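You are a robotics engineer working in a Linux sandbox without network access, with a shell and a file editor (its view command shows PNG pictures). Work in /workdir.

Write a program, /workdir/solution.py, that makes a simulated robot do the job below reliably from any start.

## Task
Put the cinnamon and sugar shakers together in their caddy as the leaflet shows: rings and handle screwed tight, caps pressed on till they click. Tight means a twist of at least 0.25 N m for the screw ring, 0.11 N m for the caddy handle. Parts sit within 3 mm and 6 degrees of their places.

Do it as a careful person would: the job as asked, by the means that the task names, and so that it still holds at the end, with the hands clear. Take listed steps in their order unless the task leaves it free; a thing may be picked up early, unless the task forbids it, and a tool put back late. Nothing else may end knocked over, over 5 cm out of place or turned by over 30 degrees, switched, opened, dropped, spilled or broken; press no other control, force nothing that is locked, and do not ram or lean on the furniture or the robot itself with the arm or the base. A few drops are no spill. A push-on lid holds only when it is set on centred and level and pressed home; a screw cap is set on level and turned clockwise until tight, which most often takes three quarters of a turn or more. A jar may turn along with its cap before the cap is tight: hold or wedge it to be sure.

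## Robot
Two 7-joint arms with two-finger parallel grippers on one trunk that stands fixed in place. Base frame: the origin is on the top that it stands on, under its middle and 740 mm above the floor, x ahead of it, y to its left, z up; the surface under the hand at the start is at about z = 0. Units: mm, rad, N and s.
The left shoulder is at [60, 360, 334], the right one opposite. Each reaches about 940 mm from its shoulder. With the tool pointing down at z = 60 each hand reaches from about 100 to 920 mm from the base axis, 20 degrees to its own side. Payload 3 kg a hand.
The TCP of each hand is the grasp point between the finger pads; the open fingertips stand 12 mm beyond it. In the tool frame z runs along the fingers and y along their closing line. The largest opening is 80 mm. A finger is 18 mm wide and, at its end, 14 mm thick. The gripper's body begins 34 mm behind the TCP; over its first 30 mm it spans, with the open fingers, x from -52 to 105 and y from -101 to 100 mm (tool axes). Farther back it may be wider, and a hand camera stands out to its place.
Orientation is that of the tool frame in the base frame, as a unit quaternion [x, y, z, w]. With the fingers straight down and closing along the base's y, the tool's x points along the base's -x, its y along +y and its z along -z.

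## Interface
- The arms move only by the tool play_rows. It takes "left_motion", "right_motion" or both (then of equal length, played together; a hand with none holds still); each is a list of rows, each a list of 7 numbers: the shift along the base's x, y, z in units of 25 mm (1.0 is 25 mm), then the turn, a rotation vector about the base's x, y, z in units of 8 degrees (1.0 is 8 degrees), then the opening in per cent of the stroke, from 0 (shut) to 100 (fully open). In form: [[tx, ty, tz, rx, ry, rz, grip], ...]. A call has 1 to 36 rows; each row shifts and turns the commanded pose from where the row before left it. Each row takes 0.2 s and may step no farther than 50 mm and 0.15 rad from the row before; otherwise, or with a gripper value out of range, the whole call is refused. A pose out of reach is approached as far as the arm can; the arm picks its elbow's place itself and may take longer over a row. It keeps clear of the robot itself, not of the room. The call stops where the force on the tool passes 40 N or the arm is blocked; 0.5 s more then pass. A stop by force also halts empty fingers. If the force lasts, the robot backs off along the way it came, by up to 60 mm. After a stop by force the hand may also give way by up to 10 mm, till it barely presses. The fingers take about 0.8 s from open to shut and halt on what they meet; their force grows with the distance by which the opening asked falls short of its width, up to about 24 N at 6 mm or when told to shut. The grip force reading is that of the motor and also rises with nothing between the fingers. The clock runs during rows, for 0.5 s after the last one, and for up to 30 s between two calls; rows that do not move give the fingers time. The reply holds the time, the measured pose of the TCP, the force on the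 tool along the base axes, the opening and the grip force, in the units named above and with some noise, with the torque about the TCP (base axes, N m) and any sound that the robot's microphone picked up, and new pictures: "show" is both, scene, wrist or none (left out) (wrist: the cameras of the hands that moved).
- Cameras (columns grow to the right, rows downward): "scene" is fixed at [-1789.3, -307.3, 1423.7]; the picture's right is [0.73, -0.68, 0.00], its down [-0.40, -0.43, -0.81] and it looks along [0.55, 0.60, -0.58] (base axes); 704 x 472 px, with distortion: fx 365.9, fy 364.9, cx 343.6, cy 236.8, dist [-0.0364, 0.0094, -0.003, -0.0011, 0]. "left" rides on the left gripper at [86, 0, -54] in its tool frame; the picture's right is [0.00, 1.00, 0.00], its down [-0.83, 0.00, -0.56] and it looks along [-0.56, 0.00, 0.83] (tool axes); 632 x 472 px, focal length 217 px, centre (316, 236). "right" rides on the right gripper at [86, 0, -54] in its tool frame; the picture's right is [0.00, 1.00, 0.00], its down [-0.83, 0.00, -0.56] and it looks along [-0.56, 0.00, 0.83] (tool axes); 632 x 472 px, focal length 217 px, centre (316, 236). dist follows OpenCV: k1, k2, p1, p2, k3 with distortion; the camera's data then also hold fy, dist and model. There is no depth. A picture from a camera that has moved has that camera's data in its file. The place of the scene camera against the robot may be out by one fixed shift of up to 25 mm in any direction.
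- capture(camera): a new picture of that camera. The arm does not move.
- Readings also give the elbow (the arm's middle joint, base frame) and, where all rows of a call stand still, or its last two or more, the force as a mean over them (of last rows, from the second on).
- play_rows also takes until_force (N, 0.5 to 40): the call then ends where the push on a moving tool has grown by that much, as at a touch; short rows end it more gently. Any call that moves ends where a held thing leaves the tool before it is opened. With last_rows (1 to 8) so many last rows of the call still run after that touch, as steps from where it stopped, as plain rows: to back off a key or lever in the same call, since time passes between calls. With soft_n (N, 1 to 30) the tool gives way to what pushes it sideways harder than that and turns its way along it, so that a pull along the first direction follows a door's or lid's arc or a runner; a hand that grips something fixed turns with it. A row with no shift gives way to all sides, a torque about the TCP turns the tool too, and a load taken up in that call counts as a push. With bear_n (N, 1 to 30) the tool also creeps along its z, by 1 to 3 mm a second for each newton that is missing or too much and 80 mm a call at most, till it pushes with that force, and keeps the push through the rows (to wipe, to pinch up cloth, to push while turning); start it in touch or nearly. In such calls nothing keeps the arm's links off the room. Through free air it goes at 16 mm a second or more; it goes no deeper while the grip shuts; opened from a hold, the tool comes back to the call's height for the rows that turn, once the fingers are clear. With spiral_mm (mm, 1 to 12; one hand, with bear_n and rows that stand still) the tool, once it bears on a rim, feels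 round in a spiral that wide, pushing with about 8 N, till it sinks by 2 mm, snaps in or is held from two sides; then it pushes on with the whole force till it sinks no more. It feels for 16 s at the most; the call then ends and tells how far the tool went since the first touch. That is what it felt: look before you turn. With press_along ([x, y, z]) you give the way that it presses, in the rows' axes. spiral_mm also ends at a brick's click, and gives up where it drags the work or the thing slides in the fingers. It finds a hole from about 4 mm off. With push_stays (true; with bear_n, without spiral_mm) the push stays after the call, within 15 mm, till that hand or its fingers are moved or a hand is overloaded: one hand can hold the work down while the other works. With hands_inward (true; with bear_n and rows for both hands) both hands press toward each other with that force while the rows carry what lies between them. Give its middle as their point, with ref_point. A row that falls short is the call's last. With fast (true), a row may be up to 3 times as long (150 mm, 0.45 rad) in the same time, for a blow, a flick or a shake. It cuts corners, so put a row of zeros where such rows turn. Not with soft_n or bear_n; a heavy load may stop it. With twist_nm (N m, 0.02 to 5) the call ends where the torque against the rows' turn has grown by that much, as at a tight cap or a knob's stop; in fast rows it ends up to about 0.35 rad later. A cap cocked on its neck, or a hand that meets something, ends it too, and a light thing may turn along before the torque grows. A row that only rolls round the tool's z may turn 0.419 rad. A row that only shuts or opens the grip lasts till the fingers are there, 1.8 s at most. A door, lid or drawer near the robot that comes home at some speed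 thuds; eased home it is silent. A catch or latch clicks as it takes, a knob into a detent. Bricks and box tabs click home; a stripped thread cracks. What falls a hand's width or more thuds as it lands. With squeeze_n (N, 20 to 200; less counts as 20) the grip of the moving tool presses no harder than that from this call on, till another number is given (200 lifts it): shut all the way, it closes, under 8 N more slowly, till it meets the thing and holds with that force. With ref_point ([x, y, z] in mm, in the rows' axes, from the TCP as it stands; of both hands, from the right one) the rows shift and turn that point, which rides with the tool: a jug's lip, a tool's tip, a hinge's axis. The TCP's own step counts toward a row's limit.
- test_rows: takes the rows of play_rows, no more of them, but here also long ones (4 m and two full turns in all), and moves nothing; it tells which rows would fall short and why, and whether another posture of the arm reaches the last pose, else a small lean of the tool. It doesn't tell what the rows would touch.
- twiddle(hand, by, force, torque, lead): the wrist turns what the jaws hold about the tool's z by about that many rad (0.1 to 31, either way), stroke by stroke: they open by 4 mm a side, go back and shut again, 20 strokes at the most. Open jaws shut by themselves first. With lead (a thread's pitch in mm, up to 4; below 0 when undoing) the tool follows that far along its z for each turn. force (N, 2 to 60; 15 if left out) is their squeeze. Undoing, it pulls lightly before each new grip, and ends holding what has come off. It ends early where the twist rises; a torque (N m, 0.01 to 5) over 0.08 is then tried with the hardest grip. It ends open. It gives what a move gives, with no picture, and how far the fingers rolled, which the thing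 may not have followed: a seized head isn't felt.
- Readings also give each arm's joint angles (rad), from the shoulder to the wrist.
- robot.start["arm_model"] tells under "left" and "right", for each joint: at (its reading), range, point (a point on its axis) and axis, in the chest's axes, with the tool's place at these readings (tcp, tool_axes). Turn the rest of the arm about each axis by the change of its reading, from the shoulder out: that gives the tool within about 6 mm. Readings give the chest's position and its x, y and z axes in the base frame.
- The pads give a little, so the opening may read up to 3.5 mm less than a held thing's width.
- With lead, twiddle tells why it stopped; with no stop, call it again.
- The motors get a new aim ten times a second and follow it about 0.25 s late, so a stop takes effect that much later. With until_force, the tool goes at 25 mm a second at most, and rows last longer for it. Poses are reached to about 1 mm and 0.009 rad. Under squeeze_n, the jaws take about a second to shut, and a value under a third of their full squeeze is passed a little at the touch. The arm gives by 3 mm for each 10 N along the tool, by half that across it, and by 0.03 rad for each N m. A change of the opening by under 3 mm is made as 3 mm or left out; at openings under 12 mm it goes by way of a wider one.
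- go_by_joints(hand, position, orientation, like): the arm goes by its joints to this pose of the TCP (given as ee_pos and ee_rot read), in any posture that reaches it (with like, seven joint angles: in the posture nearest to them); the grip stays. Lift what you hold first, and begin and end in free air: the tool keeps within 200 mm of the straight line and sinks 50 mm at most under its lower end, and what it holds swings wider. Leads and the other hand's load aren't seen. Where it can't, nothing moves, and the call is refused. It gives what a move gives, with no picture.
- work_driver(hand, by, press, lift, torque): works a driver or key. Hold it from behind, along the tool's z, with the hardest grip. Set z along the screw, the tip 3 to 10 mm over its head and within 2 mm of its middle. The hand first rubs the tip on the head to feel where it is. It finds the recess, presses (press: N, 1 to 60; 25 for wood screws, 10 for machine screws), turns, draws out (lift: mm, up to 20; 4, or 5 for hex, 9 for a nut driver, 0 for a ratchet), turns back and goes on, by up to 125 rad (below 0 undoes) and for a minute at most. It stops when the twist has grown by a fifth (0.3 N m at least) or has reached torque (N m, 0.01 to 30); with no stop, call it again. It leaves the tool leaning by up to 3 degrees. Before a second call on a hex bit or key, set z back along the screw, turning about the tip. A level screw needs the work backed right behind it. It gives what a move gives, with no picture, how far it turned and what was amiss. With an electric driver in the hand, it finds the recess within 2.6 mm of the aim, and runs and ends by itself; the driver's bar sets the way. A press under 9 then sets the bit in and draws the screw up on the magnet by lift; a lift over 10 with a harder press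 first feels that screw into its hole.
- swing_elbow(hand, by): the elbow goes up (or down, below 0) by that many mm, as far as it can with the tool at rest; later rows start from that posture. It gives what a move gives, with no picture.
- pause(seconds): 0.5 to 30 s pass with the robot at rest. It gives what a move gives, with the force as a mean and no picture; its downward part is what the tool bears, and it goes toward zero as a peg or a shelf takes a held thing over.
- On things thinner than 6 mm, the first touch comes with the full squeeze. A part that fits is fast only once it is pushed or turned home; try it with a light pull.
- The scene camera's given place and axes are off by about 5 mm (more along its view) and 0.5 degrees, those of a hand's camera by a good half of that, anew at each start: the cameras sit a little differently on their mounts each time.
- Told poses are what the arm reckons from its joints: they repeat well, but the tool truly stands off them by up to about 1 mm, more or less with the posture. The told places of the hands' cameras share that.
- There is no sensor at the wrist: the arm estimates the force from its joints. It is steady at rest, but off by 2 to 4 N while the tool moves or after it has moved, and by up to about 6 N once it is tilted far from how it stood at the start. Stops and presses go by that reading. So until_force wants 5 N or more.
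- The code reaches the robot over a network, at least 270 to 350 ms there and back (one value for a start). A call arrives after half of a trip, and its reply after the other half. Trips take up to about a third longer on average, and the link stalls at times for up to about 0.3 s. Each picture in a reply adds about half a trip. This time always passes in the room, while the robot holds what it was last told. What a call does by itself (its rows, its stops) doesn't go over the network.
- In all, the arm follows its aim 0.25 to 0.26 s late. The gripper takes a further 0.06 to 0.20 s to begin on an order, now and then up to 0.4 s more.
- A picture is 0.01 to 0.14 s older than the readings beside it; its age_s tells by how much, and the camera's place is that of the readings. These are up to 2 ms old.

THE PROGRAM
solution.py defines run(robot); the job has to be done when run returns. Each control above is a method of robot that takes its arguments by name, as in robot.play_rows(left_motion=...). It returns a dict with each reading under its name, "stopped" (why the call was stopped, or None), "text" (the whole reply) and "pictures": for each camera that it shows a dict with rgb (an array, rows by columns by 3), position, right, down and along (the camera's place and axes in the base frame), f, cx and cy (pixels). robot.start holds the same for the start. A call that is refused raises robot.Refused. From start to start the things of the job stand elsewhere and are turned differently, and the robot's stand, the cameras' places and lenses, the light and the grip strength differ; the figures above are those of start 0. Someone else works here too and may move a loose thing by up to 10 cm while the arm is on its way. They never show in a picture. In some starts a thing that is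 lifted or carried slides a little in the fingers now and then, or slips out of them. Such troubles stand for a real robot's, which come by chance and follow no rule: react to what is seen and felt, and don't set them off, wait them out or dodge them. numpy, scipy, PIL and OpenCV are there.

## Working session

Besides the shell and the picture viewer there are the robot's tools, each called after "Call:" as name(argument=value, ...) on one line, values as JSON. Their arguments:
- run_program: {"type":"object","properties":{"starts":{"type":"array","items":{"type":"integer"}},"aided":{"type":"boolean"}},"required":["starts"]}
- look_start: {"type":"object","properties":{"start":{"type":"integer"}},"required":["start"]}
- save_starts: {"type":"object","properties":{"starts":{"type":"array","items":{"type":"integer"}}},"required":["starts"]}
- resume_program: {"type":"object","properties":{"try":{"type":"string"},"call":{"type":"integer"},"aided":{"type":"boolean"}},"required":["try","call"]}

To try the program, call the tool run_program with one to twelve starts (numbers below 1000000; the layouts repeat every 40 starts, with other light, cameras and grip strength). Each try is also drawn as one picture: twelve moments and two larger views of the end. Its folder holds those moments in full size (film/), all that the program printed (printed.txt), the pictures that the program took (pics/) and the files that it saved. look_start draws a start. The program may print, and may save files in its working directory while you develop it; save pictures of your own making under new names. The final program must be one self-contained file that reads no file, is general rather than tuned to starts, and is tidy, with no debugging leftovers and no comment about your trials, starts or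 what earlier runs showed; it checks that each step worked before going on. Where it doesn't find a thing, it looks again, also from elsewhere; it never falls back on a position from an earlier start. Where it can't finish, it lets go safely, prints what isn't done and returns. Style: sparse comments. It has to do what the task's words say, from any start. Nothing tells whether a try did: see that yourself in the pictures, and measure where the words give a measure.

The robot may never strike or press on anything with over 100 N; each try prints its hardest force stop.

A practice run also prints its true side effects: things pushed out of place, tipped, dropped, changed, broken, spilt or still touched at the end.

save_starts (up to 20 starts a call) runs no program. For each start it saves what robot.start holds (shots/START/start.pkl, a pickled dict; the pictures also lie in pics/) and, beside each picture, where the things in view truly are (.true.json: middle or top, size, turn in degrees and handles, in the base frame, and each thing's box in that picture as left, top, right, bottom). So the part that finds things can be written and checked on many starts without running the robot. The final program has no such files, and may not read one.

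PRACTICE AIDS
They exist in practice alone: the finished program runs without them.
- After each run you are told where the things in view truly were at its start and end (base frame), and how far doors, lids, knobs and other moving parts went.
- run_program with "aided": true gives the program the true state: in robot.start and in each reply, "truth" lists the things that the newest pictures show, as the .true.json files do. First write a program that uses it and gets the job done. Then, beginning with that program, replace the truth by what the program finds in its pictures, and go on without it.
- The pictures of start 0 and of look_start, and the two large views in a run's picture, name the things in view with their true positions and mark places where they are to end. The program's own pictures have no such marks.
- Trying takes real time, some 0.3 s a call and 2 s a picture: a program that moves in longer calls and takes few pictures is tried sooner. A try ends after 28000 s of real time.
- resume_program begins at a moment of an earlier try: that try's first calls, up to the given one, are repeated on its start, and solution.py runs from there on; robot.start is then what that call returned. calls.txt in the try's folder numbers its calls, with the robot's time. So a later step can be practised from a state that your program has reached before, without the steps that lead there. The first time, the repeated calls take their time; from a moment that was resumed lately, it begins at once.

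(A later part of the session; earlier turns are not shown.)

```bash
cd /workdir && wc -l src/*.py && cat src/a_base.py
```

```text
  354 src/a_base.py
  398 src/b_eye.py
  121 src/c_hand.py
  404 src/d_plan.py
  211 src/e_look.py
  410 src/f_job.py
 1898 total
"""Assemble the cinnamon and sugar shakers in their caddy, using two arms and their wrist cameras.

Lengths are in mm and angles in rad. A pose is [x, y, z, yaw, tilt]: the jaws always close along
a level line, and a positive tilt swings the fingers from straight down toward the camera's side.
"""
from collections import Counter
from copy import copy
from dataclasses import dataclass
from functools import lru_cache
from itertools import chain, islice, product
from operator import itemgetter

import cv2
import numpy as np
from scipy.spatial.transform import Rotation

rad = np.radians
norm = np.linalg.norm
first_item = itemgetter(0)
UP = np.array([0., 0., 1.])


class Trouble(Exception):
    """A step did not work out."""


def spin(axis, angle):
    return Rotation.from_rotvec(np.multiply.outer(angle, axis)).as_matrix()


def axes(pose):
    return spin(UP, pose[..., 3]) @ spin((0., 1., 0.), pose[..., 4]) @ np.diag([-1., 1., -1.])


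def moved(pose, shift=(0, 0, 0), yaw=0.):
    out = np.array(pose, float)
    out[..., :3] += shift
    out[..., 3] += yaw
    return out


def spaced(goals, step, turn):
    """Poses at most a step and a turn apart that lead from the first goal through the others."""
    poses = []
    for start, goal in zip(goals, goals[1:]):
        count = max(1, np.ceil(norm(goal[:3] - start[:3]) / step), np.ceil(norm(goal[3:] - start[3:]) / turn))
        poses += list(np.linspace(start, goal, int(count) + 1)[1:])
    return np.array(poses)


def heading(angle):
    return np.stack([np.cos(angle), np.sin(angle), np.zeros_like(angle)], -1)


def wrap(angle):
    return (angle + np.pi) % (2 * np.pi) - np.pi


def circle(radius, z, count=16):
    return radius * heading(np.arange(count) * 2 * np.pi / count) + z * UP


# ---------------------------------------------------------------- the things

@dataclass(frozen=True)
class Kind:
    stack: tuple = ()   # solid discs (radius, from z, to z) above its foot
    block: tuple = ()   # half length, half width and height, if it is a block
    rims: tuple = ()    # sharp circles (radius, z, x)
    rests: tuple = ()   # pitches in degrees at which it may lie after a fall
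    grip: float = 0     # height at which it is held
    width: float = 0    # opening of the jaws on it
    opening: float = 0  # opening of the jaws round it
    seat: float = 0     # height of its foot once it is set in its place
    entry: float = 0    # how far above that it can catch

    @property
    def height(self):
        return (self.block or self.stack[-1])[2]


WELL_OFFSET, WELL_RADIUS, STUD_TOP = 45., 26.5, 38.
RING_HOME, RING_PITCH = 78.5, 3.
HANDLE_STOWED, HANDLE_HOME, HANDLE_PITCH = 5., 25.5, 1.25
KNOB_HEIGHT, KNOB_WIDTH = 131., 28.
JAR = Kind(((25, 0, 76), (24, 76, 82)), rims=((24, 82, 0), (21.2, 82, 0), (25, 0, 0)),
           rests=(90,), grip=60, width=50, opening=67, seat=8, entry=18)
SIEVE = Kind(((21, 0, 6), (24, 6, 8), (18.3, 8, 21.5), (16.6, 21.5, 23)),
             rims=((24, 8, 0), (18.3, 21.5, 0), (16.6, 23.2, 0), (18.4, 8, 0), (20.8, 0, 0), (23.9, 6, 0)),
             rests=(113, 180), grip=21, width=36, opening=56, seat=84, entry=6)
RING = Kind(((27.8, 0, 15),), rims=((27.8, 15, 0), (19.4, 14.7, 0), (27.6, 0, 0), (24.6, 0, 0)),
            rests=(90, 180), grip=14.5, width=56, opening=73, seat=83, entry=24)
CAP = Kind(((22, 0, 16),), rims=((21.9, 15.7, 0), (22, 0, 0), (19, 0, 0)),
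           rests=(90, 180), grip=14.5, width=44, opening=61, seat=96, entry=11)
HANDLE = Kind(((6, 0, 18), (4.6, 18, 123), (13.8, 123, 140.3), (9, 140.3, 143)),
              rims=((13.7, 140.3, 0), (13.6, 123, 0)),
              rests=(76, 86.5, 100), grip=112, width=9.5, opening=45, seat=30, entry=8)
HOLDER = Kind(block=(25, 25, 30), rims=((10, 30, 0),))
CADDY = Kind(block=(82, 38, 26), rims=((WELL_RADIUS, 26, -WELL_OFFSET), (WELL_RADIUS, 26, WELL_OFFSET)),
             grip=24, width=37, opening=54)


@lru_cache
def sharp_edges(kind):
    """Points on the rims and corners, and the tangents there."""
    points, tangents = [np.empty((0, 3))], [np.empty((0, 3))]
    for radius, z, x in kind.rims:
        points.append(circle(radius, z, 48) + [x, 0, 0])
        tangents.append(np.roll(circle(1, 0, 48), -12, axis=0))
    if kind.block:
        corners = np.array([[-1, -1, 1], [1, -1, 1], [1, 1, 1], [-1, 1, 1]]) * kind.block
        for corner, following in zip(corners, np.roll(corners, 1, axis=0)):
            for end in (following, corner * [1, 1, 0]):
                length = norm(end - corner)
                points.append(np.linspace(corner, end, int(length / 4))[1:-1])
                tangents.append(0 * points[-1] + (end - corner) / length)
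    return np.vstack(points), np.vstack(tangents)


@dataclass(eq=False)
class Thing:
    """Its pos is the middle of its foot; its pitch leans its axis from upright toward its yaw."""
    name: str
    kind: Kind
    pos: np.ndarray
    yaw: float = 0.
    pitch: float = 0.
    on: "Thing" = None

    @property
    def frame(self):
        cos, sin, up, out = np.cos(self.yaw), np.sin(self.yaw), np.cos(self.pitch), np.sin(self.pitch)
        return np.array([[cos * up, -sin, cos * out], [sin * up, cos, sin * out], [-out, 0, up]])

    @property
    def axis(self):
        return self.frame[:, 2]

    @property
    def middle(self):
        return self.pos + self.axis * self.kind.height / 2

    @property
    def base(self):
        return self if self.on is None else self.on.base

    def laid(self, point, pitch):
        """A copy that rests on the table at that pitch, with its middle over the point."""
        thing = Thing(self.name, self.kind, 0 * UP, self.yaw, pitch)
        thing.pos = np.r_[(point - thing.middle)[:2], -thing.outline()[:, 2].min()]
        return thing

    def prisms(self):
        """Rows of x, y, yaw, half length, half width, rounding, top, taper."""
        rows, axis = [], self.axis
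        up, out = abs(axis[2]), np.hypot(*axis[:2])
        for radius, low, high in self.kind.stack:
            (x, y, z), half = self.pos + axis * (low + high) / 2, (high - low) / 2
            rows.append((x, y, self.yaw, half * out, radius * (1 - up), radius * up, z + half * up + radius * out, 0))
        if self.kind.block:
            rows.append((*self.pos[:2], self.yaw, *self.kind.block[:2], 0, self.kind.block[2], 0))
        if self.kind is CADDY:
            rows.append((*self.pos[:2], 0, 0, 0, 3, STUD_TOP, 0))
        return rows

    def outline(self):
        """Points on its skin, from its foot, in the base's axes."""
        if self.kind.block:
            return np.mgrid[-1:1:13j, -1:1:7j, 0:1:2j].reshape(3, -1).T * self.kind.block @ self.frame.T
        return np.vstack([circle(radius, z, 12) for radius, low, high in self.kind.stack
                          for z in np.linspace(low, high, int(high - low) // 25 + 2)]) @ self.frame.T

    def edges(self, eye):
        """Points and tangents of its sharp edges and of its contours as seen from the eye, in its own frame."""
        points, tangents = ([part] for part in sharp_edges(self.kind))
        x, y, _ = (eye - self.pos) @ self.frame
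        for radius, low, high in self.kind.stack:
            if np.hypot(x, y) > 1.5 * radius:
                for side in np.array([-1, 1]) * np.arccos(radius / np.hypot(x, y)):
                    points.append(radius * heading(np.arctan2(y, x) + side) + np.outer(np.arange(low + 3, high - 2, 4), UP))
                    tangents.append(0 * points[-1] + UP)
        points, tangents = np.vstack(points), np.vstack(tangents)
        if self.kind is HANDLE and not self.pitch:
            sharp = (points[:, 2] < 140) | ((points[:, :2] * ([x, y] - points[:, :2])).sum(1) < 0)
            return points[sharp], tangents[sharp]
        return points, tangents

    def hides(self, points, eye):
        """Which of the points it hides from the eye."""
        start, ray = (points - self.pos) @ self.frame, (eye - points) @ self.frame + 1e-9
        hidden = np.zeros(len(points), bool)
        for radius, low, high in self.kind.stack:
            enter, leave = np.sort((np.array([[low + .3], [high - .3]]) - start[:, 2]) / ray[:, 2], axis=0).clip(0, 1)
            nearest = np.clip(-(start * ray)[:, :2].sum(1) / (ray ** 2)[:, :2].sum(1), enter, leave)
            hidden |= (leave > enter) & (norm((start + nearest[:, None] * ray)[:, :2], axis=1) < radius - .3)
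        if self.kind.block:
            high = np.array(self.kind.block) - .3
            enter, leave = np.sort([(high * [-1, -1, 0] - start) / ray, (high - start) / ray], axis=0).clip(0, 1)
            hidden |= leave.min(1) > enter.max(1)
        return hidden

    def rests_on(self, other):
        return self.on is not None and (self.on is other or self.on.rests_on(other))


def prism_gap(points, prisms):
    gap = np.full(points.shape[:-1], np.inf, np.float32)
    px, py, pz = np.moveaxis(points.astype(np.float32), -1, 0)
    for x, y, yaw, length, width, rounding, top, taper in np.float32(prisms):
        cos, sin = np.cos(yaw), np.sin(yaw)
        u = np.abs((px - x) * cos + (py - y) * sin) - length + taper * np.minimum(pz, top)
        v = np.abs((py - y) * cos - (px - x) * sin) - width
        side = np.hypot(np.maximum(u, 0), np.maximum(v, 0)) + np.minimum(np.maximum(u, v), 0) - rounding
        above = pz - top
        gap = np.minimum(gap, np.hypot(np.maximum(side, 0), np.maximum(above, 0))
                         + np.minimum(np.maximum(side, above), 0))
    return gap


class Room:
    """What the hands have to keep clear of."""
    CORNER, SHAPE, CELL = np.array([-60., -800., 0.]), (360, 900), 2.
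    CHART = CORNER + CELL * np.moveaxis(np.indices((*SHAPE, 1))[..., 0], 0, -1)
    CLUTTER_TOP = 42

    def __init__(self):
        self.things = {}
        self.fixed = [(0, 0, 0, 0, 0, 50, 100, 0), (5, 0, 0, 75, 26, 0, 130, 0),
                      (-5, 0, 0, 0, 0, 24, 900, 0), (790, 0, 0, 100, 2000, 0, 2000, 0)]
        for y in (-360, 360):
            self.fixed += [(60, y, 0, 0, 0, 74, 50, 0), (60, y, 0, 0, 0, 62, 390, 0),
                           (-10, y, 0, 80, 95, 0, 70, 0)]
        self.leaflets, self.sheets = [], []
        self.clutter = np.full(self.SHAPE, 1e3)

    @classmethod
    def window(cls, point, radius):
        """The part of the chart round a point."""
        middle = ((point - cls.CORNER)[:2] / cls.CELL).clip(0, cls.SHAPE).astype(int)
        return tuple(slice(max(0, at - int(radius / cls.CELL)), at + int(radius / cls.CELL)) for at in middle)

    def add_leaflet(self, foot, yaw):
        x, y, _ = foot + 137 * heading(yaw)
        self.leaflets.append((x, y, yaw, 139, 212, 0, 267, .51))
        corners = np.array([[depth, side, z] for depth, z in ((0, 0), (137, 265), (274, 0)) for side in (-210, 210)])
        self.sheets.append(foot + corners @ spin(UP, yaw).T)

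    def mark_clutter(self, bare):
        """Whatever is neither bare table nor known is kept clear of as well."""
        unknown = (bare < .25) & (prism_gap(self.CHART, self.fixed + self.leaflets) > 45)
        unknown = cv2.morphologyEx(np.uint8(unknown), cv2.MORPH_OPEN, np.ones((4, 4), np.uint8))
        self.clutter = self.CELL * cv2.distanceTransform(1 - unknown, cv2.DIST_L2, 5)

    def gap(self, points, skip=()):
        """Distance of each point from the nearest obstacle, the table aside."""
        prisms = [row for t in self.things.values() if t not in skip for row in t.prisms()]
        cell = np.clip(((points - self.CORNER)[..., :2] / self.CELL + .5).astype(int), 0, np.array(self.SHAPE) - 1)
        clutter = np.hypot(self.clutter[cell[..., 0], cell[..., 1]], np.maximum(points[..., 2] - self.CLUTTER_TOP, 0))
        return np.minimum(prism_gap(points, self.fixed + self.leaflets + prisms), clutter)


# ---------------------------------------------------------------- the robot's shape

HAND_BOXES = np.array([
    [[-21, -103, -100], [21, 103, -34]], [[-33, -38, -112], [33, 38, -75]],
    [[-55, -17, -82], [-20, 17, -43]], [[75, -14, -80], [109, 14, -47]],
    [[25, -14, -100], [80, 14, -68]], [[-25, -95, -160], [25, 95, -112]]], float)


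def finger_points(opening):
    z = np.array([12, 4, -4, -12, -20, -28.])
    outer = np.interp(z, [-25, 0, 12], [30, 16, 14])
    one = np.vstack([np.c_[x + 0 * z, opening / 2 + share * outer, z] for x in (-9, 9) for share in (0, .5, 1)])
    return np.stack([one, one * [1, -1, 1]])


@lru_cache
def hand_points(opening):
    skin = [finger_points(opening).reshape(-1, 3)]
    for low, high in HAND_BOXES:
        ticks = [np.linspace(a, b, int(np.ceil((b - a) / 19)) + 1) for a, b in zip(low, high)]
        grid = np.stack(np.meshgrid(*ticks), -1).reshape(-1, 3)
        skin.append(grid[((grid == low) | (grid == high)).any(1)])
    return np.vstack(skin)


def placed(points, poses):
    """Points of the tool's frame, in the base's, for each pose."""
    return points @ np.swapaxes(axes(poses), -1, -2) + poses[..., None, :3]


def ball_gap(points, centres, radii):
    return (norm(points[..., :, None, :] - centres[..., None, :, :], axis=-1) - radii).min(-1)


class Arm:
    RADII = np.array([75, 65, 65, 65, 72, 62, 60, 58, 58, 58, 58, 56, 50.])
    UPPER, LOWER = slice(0, 4), slice(4, None)

    def __init__(self, start, side):
        model = start["arm_model"][side]
        chest, origin = np.array(start["chest axes"]).T, np.array(start["chest position"])
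        self.at = np.array(model["at"])
        self.low, self.high = np.array(model["range"]).T
        self.points = np.array(model["point"]) @ chest.T + origin
        self.joints = np.array(model["axis"]) @ chest.T
        self.joints /= norm(self.joints, axis=1, keepdims=True)
        self.tcp = chest @ model["tcp"] + origin
        self.tool = Rotation.from_matrix(chest @ np.array(model["tool_axes"]).T).as_matrix()
        self.base = self.points[0] * [1, 1, 0]
        self.sense = np.sign(self.joints[0, 2])

    def bearing(self, point):
        return np.arctan2(point[..., 1] - self.base[1], point[..., 0] - self.base[0])

    def forward(self, q):
        rot, shift = np.tile(np.eye(3), (len(q), 1, 1)), np.zeros((len(q), 3))
        points, joints = [], []
        for i in range(7):
            points.append(rot @ self.points[i] + shift)
            joints.append(rot @ self.joints[i])
            rot = rot @ spin(self.joints[i], q[:, i] - self.at[i])
            shift = points[-1] - rot @ self.points[i]
        return rot @ self.tcp + shift, rot @ self.tool, np.stack(points, 1), np.stack(joints, 1)

    def solve(self, poses, q=None, steps=45):
        """Joint angles for the poses, and which of them are reached well inside the joints' ranges."""
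        want = axes(poses)
        if q is None:
            bearing = self.bearing(poses[:, :3] - 150 * want[:, :, 2])
            q = np.tile([0, 0, 0, 2.1, 0, 1.1, 0.], (len(poses), 1))
            q[:, 0], q[:, 6] = self.sense * bearing, self.sense * (bearing - poses[:, 3])
        middle, half = (self.low + self.high) / 2, (self.high - self.low) / 2
        for step in range(steps):
            tcp, tool, points, joints = self.forward(q)
            error = np.c_[(poses[:, :3] - tcp) / 400, Rotation.from_matrix(want @ tool.swapaxes(1, 2)).as_rotvec()]
            jac_t = np.concatenate([np.cross(joints, tcp[:, None] - points) / 400, joints], 2)
            jac = jac_t.swapaxes(1, 2)
            ease = (-.25 * ((q - middle) / half) ** 7 * (step < steps - 8))[..., None]
            change = (jac_t @ np.linalg.solve(jac @ jac_t + 1e-3 * np.eye(6), error[..., None] - jac @ ease)
                      + ease)[..., 0]
            q = np.clip(q + change / np.maximum(1, np.abs(change).max(1, keepdims=True) / .4), self.low, self.high)
        inside = np.minimum(q - self.low, self.high - q) > [.15, .1, .15, .05, .15, .15, .3]
        return q, (norm(error, axis=1) < .004) & inside.all(1) & (q[:, 3] > .65)

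    def balls(self, q):
        """Centres of the spheres that wrap the links."""
        tcp, tool, points, joints = self.forward(q)
        shoulder, upper, elbow, wrist = (points[:, i] for i in (1, 2, 3, 5))
        centres = [shoulder + (upper - shoulder) * k for k in (0, .3, .6, .9)]
        centres += [elbow + (wrist - elbow) * k for k in (0, .25, .5, .75)]
        centres += [wrist + 60 * joints[:, 5], wrist - 60 * joints[:, 5], wrist]
        centres += [tcp - back * tool[:, :, 2] for back in (207, 150)]
        return np.stack(centres, 1)
```

```bash
cd /workdir && cat src/d_plan.py
```

```text
# ---------------------------------------------------------------- planning

YAW_STEP = rad(15)
MIDDLE = np.array([380., 0., 0.])
FINGER_POINTS = finger_points(0).size // 3
HOLD_HEIGHT, TURN_HEIGHT = 60., 96.
RIGHTING_TILTS = rad([0, -12, -22, -26, -28, 45, 48, 55])


def backed(pose, distance):
    """The pose drawn back along the fingers."""
    return moved(pose, -np.asarray(distance, float)[..., None] * axes(pose)[..., 2])


def raised(hand, pose, height):
    """Places at that height to go up to: toward easy reach, straight up, off the other arm, back along the fingers."""
    rise = max(0., height - pose[2])
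    out = (pose[:3] - hand.arm.base) * [1, 1, 0]
    wrist = norm((out - 150 * axes(pose)[:, 2])[:2])
    easier = out / norm(out) * np.clip(np.clip(wrist, 360, 640) - wrist, -rise, rise)
    off = (pose[:3] - hand.arm.base * [1, -1, 1]) * [1, 1, 0]
    shifts = [easier, 0, off / norm(off) * min(rise, 150), heading(pose[3]) * rise * np.tan(np.clip(pose[4], -.8, .8))]
    return [moved(pose, rise * UP + shift) for shift in shifts]


def jaw_widths(part):
    """The opening of the jaws on the part and round it; an upturned sieve offers only its flange."""
    return (48., 65.) if part.kind is SIEVE and part.pitch > rad(150) else (part.kind.width, part.kind.opening)


@dataclass
class Load:
    """A part in the jaws: its foot and its axis in the tool's frame, and how it stood before."""
    part: Thing
    foot: np.ndarray
    axis: np.ndarray
    yaw: float
    origin: Thing

    @classmethod
    def of(cls, part, tcp, tool, yaw):
        return cls(part, (part.pos - tcp) @ tool * [1, 0, 1], part.axis @ tool * [1, 0, 1], yaw, copy(part))

    def pose(self, foot, yaw, tilt):
        """The tool's pose at that yaw and tilt which puts the part's foot there."""
        pose = np.r_[foot, yaw, tilt]
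        return moved(pose, -axes(pose) @ self.foot)

    def points(self):
        """Points on the part's skin in the tool's frame."""
        turn = self.yaw - self.part.yaw if self.part.kind.block else 0.
        upright = np.array([0, 0, 0, turn, np.arctan2(self.axis[0], -self.axis[2])])
        return self.part.outline() @ self.part.frame @ axes(upright) + self.foot


@dataclass
class Stance:
    hand: Hand
    pose: np.ndarray
    q: np.ndarray
    cost: float = 0.

    def guess(self, poses):
        """Joint angles near to those for other poses."""
        arm, q = self.hand.arm, np.tile(self.q, (len(poses), 1))
        swing = arm.bearing(poses) - arm.bearing(self.pose)
        q[:, 0] += arm.sense * swing
        q[:, 6] += arm.sense * (swing - poses[:, 3] + self.pose[3])
        return q

    def gap(self, points):
        """Distance of each point from this arm and its open hand."""
        local = (points - self.pose[:3]) @ axes(self.pose)
        gap = ball_gap(points, self.hand.arm.balls(self.q[None])[0], Arm.RADII)
        fingers = [[[-9, -52, -8], [9, 52, 12]], [[-9, -66, -34], [9, 66, -8]]]
        for low, high in np.concatenate([HAND_BOXES, fingers]):
            gap = np.minimum(gap, norm(np.maximum(0, np.maximum(low - local, local - high)), axis=-1))
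        return gap


class Planner:
    def __init__(self, room, hands):
        self.room, self.hands = room, hands
        self.margin, self.short, self.step, self.tilts = 6., 0., YAW_STEP, rad([0, 15, 30, 45])
        self.parked = {}
        for hand in hands:
            side = np.sign(hand.arm.base[1])
            pose = np.array([310, 890 * side, 420, rad(65) * side, 0])
            self.parked[hand] = Stance(hand, pose, hand.arm.solve(pose[None])[0][0])

    def thorough(self):
        """A planner that searches more finely and goes closer to things."""
        planner = copy(self)
        planner.margin, planner.short, planner.step = 2.5, 5., rad(5)
        planner.tilts = rad([0, 8, -12, 15, -22, 22, 30, 38, 45, 60, 75])
        return planner

    def other(self, hand):
        return self.hands[hand is self.hands[0]]

    @staticmethod
    def gap_to_arm(hand, poses, q, opening, other):
        links = other.gap(hand.arm.balls(q)) - Arm.RADII
        return np.minimum(other.gap(placed(hand_points(opening), poses)).min(1), links.min(1))

    @staticmethod
    def gap_to_table(points):
        """The fingers may all but touch the table."""
        return points[..., 2] + np.where(np.arange(points.shape[-2]) < FINGER_POINTS, 14, -2)

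    def gap_to_shoulders(self, hand, points):
        """Distance from the space round the arms' bases that the robot keeps a hand out of."""
        bases = [(*h.arm.base[:2], 0, 0, 0, 94, 122, 0) for h in self.hands]
        shoulder = self.other(hand).arm.base + np.outer([170, 330, 430], UP)
        return np.minimum(prism_gap(points, bases), ball_gap(points, shoulder, np.array([92, 140, 128])))

    def clearance(self, hand, poses, q, opening, skip=(), other=None):
        points, balls = placed(hand_points(opening), poses), hand.arm.balls(q)
        lower = balls[:, Arm.LOWER]
        links = np.min([self.room.gap(lower), self.gap_to_shoulders(hand, lower), lower[..., 2]], 0)
        gaps = [self.room.gap(points, skip), self.gap_to_shoulders(hand, points), self.gap_to_table(points),
                links - Arm.RADII[Arm.LOWER], ball_gap(points, balls[:, Arm.UPPER], Arm.RADII[Arm.UPPER])]
        room = np.hstack(gaps).min(1)
        return np.minimum(room, self.gap_to_arm(hand, poses, q, opening, other)) if other else room

    def stances(self, hand, point, tilts, opening, skip=(), step=None, yaws=None, short=0., from_above=False):
        """The ways in which the hand can stand at the point (or short of it, on the side away from its camera) and come there."""
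        arm, bearing = hand.arm, hand.arm.bearing(point)
        wrist = np.arange(rad(-225), rad(135), step or self.step) if yaws is None else \
            wrap(arm.sense * (bearing - yaws) + rad(45)) - rad(45)
        poses = np.array([[*point, bearing - arm.sense * w, tilt] for tilt in tilts for w in wrist])
        poses[:, :3] += short * heading(poses[:, 3])
        points = placed(hand_points(opening)[::3], poses)
        poses = poses[np.minimum(self.room.gap(points, skip), points[..., 2] + 14).min(1) > self.margin]
        if not len(poses):
            return []
        q, ok = arm.solve(poses)
        poses, q = poses[ok], q[ok]
        if not len(q):
            return []
        away = moved(poses, 70 * UP) if from_above else backed(poses, 70.)
        q_away, ok = arm.solve(away, q, steps=14)
        room = np.minimum(self.clearance(hand, poses, q, opening, skip),
                          self.clearance(hand, away, q_away, opening, skip))
        slack = np.minimum(q - arm.low, arm.high - q)
        cost = (np.maximum(0, 18 - room) ** 2 / 30 + 8 * np.maximum(0, .5 - slack).sum(1)
                + 6 * np.maximum(0, 1.2 - q[:, 3]) + np.abs(q[:, 2]) + .5 * np.abs(q[:, 4]))
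        found = [Stance(hand, *row) for row in zip(poses, q, cost)]
        return [s for s, good in zip(found, ok & (room > self.margin)) if good]

    def is_clear(self, stance, goals, opening, margin=0., skip=(), other=None, load=None):
        """Whether the arm, in a posture like the stance's, can pass the goals; the margin holds between the ends."""
        hand, poses = stance.hand, np.vstack([goals[0], spaced(goals, 22., .2)])
        q, ok = hand.arm.solve(poses, stance.guess(poses), steps=25)
        if not ok.all():
            return False
        room = self.clearance(hand, poses, q, opening, skip, other)
        if load is not None:
            room = np.minimum(room, self.room.gap(placed(load, poses), skip).min(1))
        from_ends = np.minimum(*[norm(poses[:, :3] - end[:3], axis=1) for end in (goals[0], goals[-1])])
        return (room > np.maximum(self.margin / 2, np.minimum(margin, from_ends / 9))).all()

    def ascent(self, stance, pose, skip=(), other=None):
        """A free place high over the pose, from which the arm may go by its joints."""
        for top in raised(stance.hand, pose, 400 if pose[4] > .9 else 335):
            if self.is_clear(stance, [pose, top], 72., self.margin, skip, other):
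                return top
        return None

    def skims(self, start, goal, part, load):
        """Ways from start to goal that rise only as far as things in the way demand, the lowest first."""
        body = np.vstack([load, hand_points(part.kind.width)[::2]])
        count = int(np.clip(max(norm((goal - start)[:3]) / 25, norm((goal - start)[3:]) / .2), 4, 28))
        shares, lifts = np.linspace(0, 1, count), np.arange(0, 240, 12.)
        across = heading(np.arctan2(*(goal - start)[1::-1]) + np.pi / 2)
        ways = []
        for bulge in (0, 45, -45, 100, -100):
            way = moved(np.linspace(start, goal, count), np.outer(bulge * np.sin(np.pi * shares), across))
            way[:, 2] = min(start[2], goal[2])
            points = placed(body, way)[:, None] + lifts[:, None, None] * UP
            from_ends = np.minimum(*[norm((way - end)[:, :2], axis=1) for end in (start, goal)])
            blocked = (np.minimum(self.room.gap(points, [part]), points[..., 2]).min(2)
                       < np.clip(from_ends / 8, self.margin / 2 + 2, 15)[:, None])
            floor = way[:, 2] + np.where(blocked, lifts + 12, 0).max(1)
            floor[[0, -1]] = np.maximum(floor[[0, -1]], [start[2], goal[2]])
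            apart = norm(way[:, None, :2] - way[:, :2], axis=-1)
            way[:, 2] = (floor - 1.2 * np.maximum(0, apart - 1.2 * np.diag(apart, 1).mean())).max(1)
            drop = placed(load, way)[..., 2].min(1)
            ways.append(((drop + 15).mean() * (np.diag(apart, 1).sum() + 1), way))
        return [way for _, way in sorted(ways, key=first_item)]

    @staticmethod
    def arcs(hand, start, goal):
        """Ways from start to goal round the arm's base, ever higher."""
        arm = hand.arm
        for height in np.arange(start[2] + 20, 380, 40):
            for first, last in zip(raised(hand, start, height), raised(hand, goal, height)):
                way = np.linspace(first, last, 9)
                reach = np.linspace(*[norm((pose[:3] - arm.base)[:2]) for pose in (first, last)], 9)
                way[:, :2] = (arm.base + reach[:, None]
                              * heading(np.linspace(arm.bearing(first), arm.bearing(last), 9)))[:, :2]
                way[1:, 2] = np.maximum(first[2], last[2] - np.maximum(0, norm((way - last)[1:, :2], axis=1) - 90))
                yield way

    def carry(self, take, start, goal, end, load):
        """The lowest free way from start to goal with the load in hand; it goes on to the end."""
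        part, points = load.part, load.points()
        for way in chain(self.skims(start, goal, part, points), self.arcs(take.hand, start, goal)):
            if self.is_clear(take, [start, *way, goal, end], part.kind.width, 12, [part], load=points):
                return [*way, goal]
        return None

    def tower(self, thing):
        """The thing and the round parts under it."""
        return [t for t in self.room.things.values() if t.kind.stack and (t is thing or thing.rests_on(t))]

    @staticmethod
    def grip_point(part, tilt):
        """Where the jaws take the part: on its axis, with the fingertips clear of the table and of a flange."""
        kind, tips = part.kind, 2 + 12 * np.cos(tilt) + 9 * abs(np.sin(tilt))
        height = max(kind.grip, tips + 7.5 * (kind is SIEVE)) + 4 * (kind is JAR and tilt > rad(20))
        point = part.pos + part.axis * (kind.height if part.pitch > rad(150) else height)
        return np.r_[point[:2], max(point[2], tips)]

    def takes(self, hand, part, tilt, way_round):
        """Stances that grip the part, across it if it is long or lies on its side."""
        yaws = None
        if part.kind is CADDY:
            yaws = part.yaw + rad([90, 270])
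        elif part.pitch % np.pi:
            yaws = part.yaw + rad([90 + 90 * way_round])
        return self.stances(hand, self.grip_point(part, tilt), [tilt], jaw_widths(part)[1], [part, *self.tower(part)],
                            yaws=yaws, short=self.short * np.sign(tilt) * (part.kind is not CADDY))

    def puts(self, take, part, goal, way_round):
        """Stances that set the part down as the goal shows it, once it is taken so."""
        load = Load.of(part, take.pose[:3], axes(take.pose), take.pose[3])
        foot = goal.pos * UP + goal.middle * [1, 1, 0]
        short, _, z, _, tilt = load.pose(foot * UP, 0., take.pose[4] + way_round * (part.pitch - goal.pitch))
        return self.stances(take.hand, np.r_[foot[:2], z], [tilt], jaw_widths(part)[1],
                            [part, *(self.tower(goal.on) if goal.on else ())], short=short,
                            yaws=goal.yaw + rad([90, 270]) if part.kind is CADDY else None)

    def transfers(self, part, goal):
        """Pairs of stances that take the part and set it down at the goal, the better ones of each sort first."""
        waiting, tilts = [], self.tilts if part.pitch == goal.pitch else RIGHTING_TILTS
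        for tilt in tilts:
            for hand, way_round in product(self.hands, (1, -1) if part.pitch else (1,)):
                takes = self.takes(hand, part, tilt, way_round)
                puts = takes and self.puts(takes[0], part, goal, way_round)
                pairs = []
                for take in takes:
                    options = [(take.cost + put.cost + 9 * abs(tilt) + .5 * abs(put.q[6] - take.q[6]), take, put)
                               for put in puts if part.kind is not CADDY
                               or abs(np.sin(put.pose[3] - take.pose[3] - goal.yaw + part.yaw)) < .1]
                    pairs += sorted(options, key=first_item)[:1]
                pairs.sort(key=first_item)
                waiting += [(cost + rank, take, put) for rank, (cost, take, put) in enumerate(pairs[:6])]
            waiting.sort(key=first_item)
            while waiting and (tilt == tilts[-1] or waiting[0][0] < 9 * abs(tilt) + 3):
                yield waiting.pop(0)

    def drags(self, part):
        """Stances that only just get hold of a part in a tight corner, each with the pose to slide it to."""
        stances, opening = [], 30. if part.kind is CADDY else jaw_widths(part)[1]
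        for hand in self.hands:
            if part.kind is CADDY:
                for corner in np.mgrid[-1:2:2, -1:2:2, 1:2].reshape(3, -1).T:
                    wall = part.pos + spin(UP, part.yaw) @ (corner * [WELL_OFFSET, 32, CADDY.grip])
                    stances += self.stances(hand, wall, rad([0, 15]), opening, [part], yaws=part.yaw + rad([0, 180]))
            else:
                point = self.grip_point(part, rad(45))
                for short in (14, 20):
                    stances += self.stances(hand, point, rad([45, 60]), opening, [part], short=short)
        for stance in sorted(stances, key=lambda s: s.cost)[::3][:12]:
            load = (part.pos + part.outline() - stance.pose[:3]) @ axes(stance.pose)
            shifts = circle(65., 1., 12)
            freedom = self.room.gap(part.pos + shifts + 100 * UP, [part]) - norm(part.pos + shifts - MIDDLE, axis=1)
            for shift in shifts[np.argsort(-freedom)[:3]]:
                end = moved(stance.pose, shift)
                if (self.is_clear(stance, [stance.pose, end, backed(end, 70.)], opening, skip=[part])
                        and self.room.gap(placed(load, spaced([stance.pose, end], 15., 1.)), [part]).min() > 1):
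                    yield stance, end, opening
                    break

    @staticmethod
    def windows(stances, count, step=YAW_STEP):
        """Runs of so many neighbouring stances, each listed clockwise."""
        stances = sorted(stances, key=lambda s: -s.pose[3])
        runs = [stances[i:i + count] for i in range(len(stances) - count + 1)]
        return [run for run in runs if run[0].pose[3] - run[-1].pose[3] < (count - .5) * step]

    def sweep(self, ring, tower):
        """The cheapest wide run of upright stances for turning the ring."""
        runs = []
        for hand in self.hands:
            stances = self.stances(hand, np.r_[ring.pos[:2], RING.seat + 12], [0], RING.opening, tower)
            runs += [run for count in (5, 7, 9, 11, 13) for run in self.windows(stances, count)]
        return min(runs, key=lambda run: max(s.cost for s in run) + 30 / len(run), default=None)

    def duets(self, jar, skip):
        """A stance that holds the jar from the side with a run of stances that turn its ring, best first."""
        found, foot, step = [], jar.pos * [1, 1, 0], YAW_STEP / 2
        for holder in self.hands:
            turner = self.other(holder)
            holds = self.stances(holder, foot + UP * HOLD_HEIGHT, rad([83, 76, 68]), 72., skip, step,
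                                 short=6., from_above=True)
            turns = holds and self.stances(turner, foot + UP * TURN_HEIGHT, rad([-45, -35, -27, 45, 60]), 68.,
                                           skip, step)
            for hold in sorted(holds, key=lambda s: s.cost)[:30]:
                facing = [s for s in turns if np.sign(s.pose[4]) * np.cos(s.pose[3] - hold.pose[3]) < -.7]
                if len(facing) < 3:
                    continue
                gaps = self.gap_to_arm(turner, np.array([s.pose for s in facing]), np.array([s.q for s in facing]),
                                       68., hold)
                free = [Stance(turner, s.pose, s.q, s.cost + max(0, 13 - gap) ** 2 / 12)
                        for s, gap in zip(facing, gaps) if gap > 5]
                runs = [run for tilt in {s.pose[4] for s in free}
                        for run in self.windows([s for s in free if s.pose[4] == tilt], 3, step)]
                if runs:
                    run = min(runs, key=lambda run: max(s.cost for s in run))
                    found.append((hold.cost + max(s.cost for s in run), hold, run))
        return sorted(found, key=first_item)

    def imagine(self, things):
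        planner = copy(self)
        planner.room = copy(self.room)
        planner.room.things = {t.name: t for t in things}
        return planner

    def without(self, things):
        return self.imagine(t for t in self.room.things.values() if t not in things)

    def loose(self):
        return [t for t in self.room.things.values() if t.kind.stack and t.on is None]

    def in_way(self, points, but=None):
        return [t for t in self.loose() if t is not but and prism_gap(points, t.prisms()).min() < self.margin + 3]

    def station_cost(self, caddy):
        """How hard both rings would be to tighten with the caddy standing so."""
        things = [caddy] + [t for t in self.room.things.values() if t.kind in (HANDLE, HOLDER)]
        towers = []
        for side in (-1, 1):
            well = caddy.pos + side * WELL_OFFSET * heading(caddy.yaw)
            towers.append([Thing(f"{side} {n}", kind, well + UP * foot)
                           for n, (kind, foot) in enumerate(((JAR, JAR.seat), (SIEVE, SIEVE.seat), (RING, RING_HOME)))])
        planner, worst = self.imagine(things + towers[0] + towers[1]), 0.
        for tower in towers:
            duets = planner.duets(tower[0], tower)
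            if len(duets) < 2 or not planner.sweep(tower[2], tower):
                return np.inf
            worst = max(worst, duets[1][0])
        return worst

    def stations(self, caddy):
        """Places for the caddy that leave both hands room, with the parts that lie in the way."""
        loose = self.loose()
        firm = self.without([caddy, *loose])
        handle = self.room.things["handle"].pos
        trials, ranks = [], []
        for x, y, yaw in np.mgrid[260:470:20, -340:350:20, 0:180:20].reshape(3, -1).T:
            trial = Thing("caddy", CADDY, np.array([x, y, 0.]), rad(yaw))
            rim = trial.pos + trial.outline()
            if firm.room.gap(rim).min() < 25:
                continue
            gaps = prism_gap(np.array([t.pos for t in loose]), trial.prisms())
            in_way = [t for t, gap in zip(loose, gaps) if gap < (58 if t.kind is JAR else 44)]
            trials.append((trial, in_way))
            ranks.append(5 * len(in_way) + max(0, 340 - x) / 20 + abs(y) / 90 + 2 * abs(np.cos(trial.yaw))
                         + max(0, 260 - norm(trial.pos - handle)) / 20
                         + max(0, 90 - prism_gap(rim, self.room.leaflets).min()) / 25)
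        ranks, found = np.array(ranks), []
        places = np.array([[*t.pos[:2], 60 * np.cos(2 * t.yaw), 60 * np.sin(2 * t.yaw)] for t, _ in trials])
        for count in range(70):
            best = ranks.argmin()
            trial, in_way = trials[best]
            cost = self.station_cost(trial) + 3 * len(in_way) + max(0, abs(trial.pos[1]) - 120) / 50
            ranks += np.maximum(0, 1 - norm(places - places[best], axis=1) / 70) * (3 if cost > 30 else 1)
            ranks[best] = np.inf
            if np.isfinite(cost):
                found.append((cost, trial, in_way))
            if found and min(f[0] for f in found) < 7 + count / 5:
                break
        return [f[1:] for f in sorted(found, key=first_item)]

    def free_spots(self, part, avoid):
        """Places on the table where the part can be set aside, away from the points to avoid."""
        feet = np.mgrid[150:520:15., -450:560:15., 0:1].reshape(3, -1).T
        radius = norm((part.pos + part.outline() - part.middle)[:, :2], axis=1).max()
        gap = self.room.gap(feet + UP, [part])
        if len(avoid):
            gap = np.minimum(gap, ball_gap(feet, avoid * [1, 1, 0], 10.))
        easy = np.abs([norm(feet - hand.arm.base, axis=1) - 520 for hand in self.hands])
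        rank = (np.maximum(0, 75 - gap + radius) + np.maximum(0, easy - 170).sum(0) / 8
                + norm(feet - part.pos, axis=1) / 30)
        rank[gap < radius + 14] = np.inf
        spots = []
        while len(spots) < 8 and np.isfinite(rank.min()):
            spots.append(feet[rank.argmin()])
            rank[norm(feet - spots[-1], axis=1) < 50] = np.inf
        return spots
```

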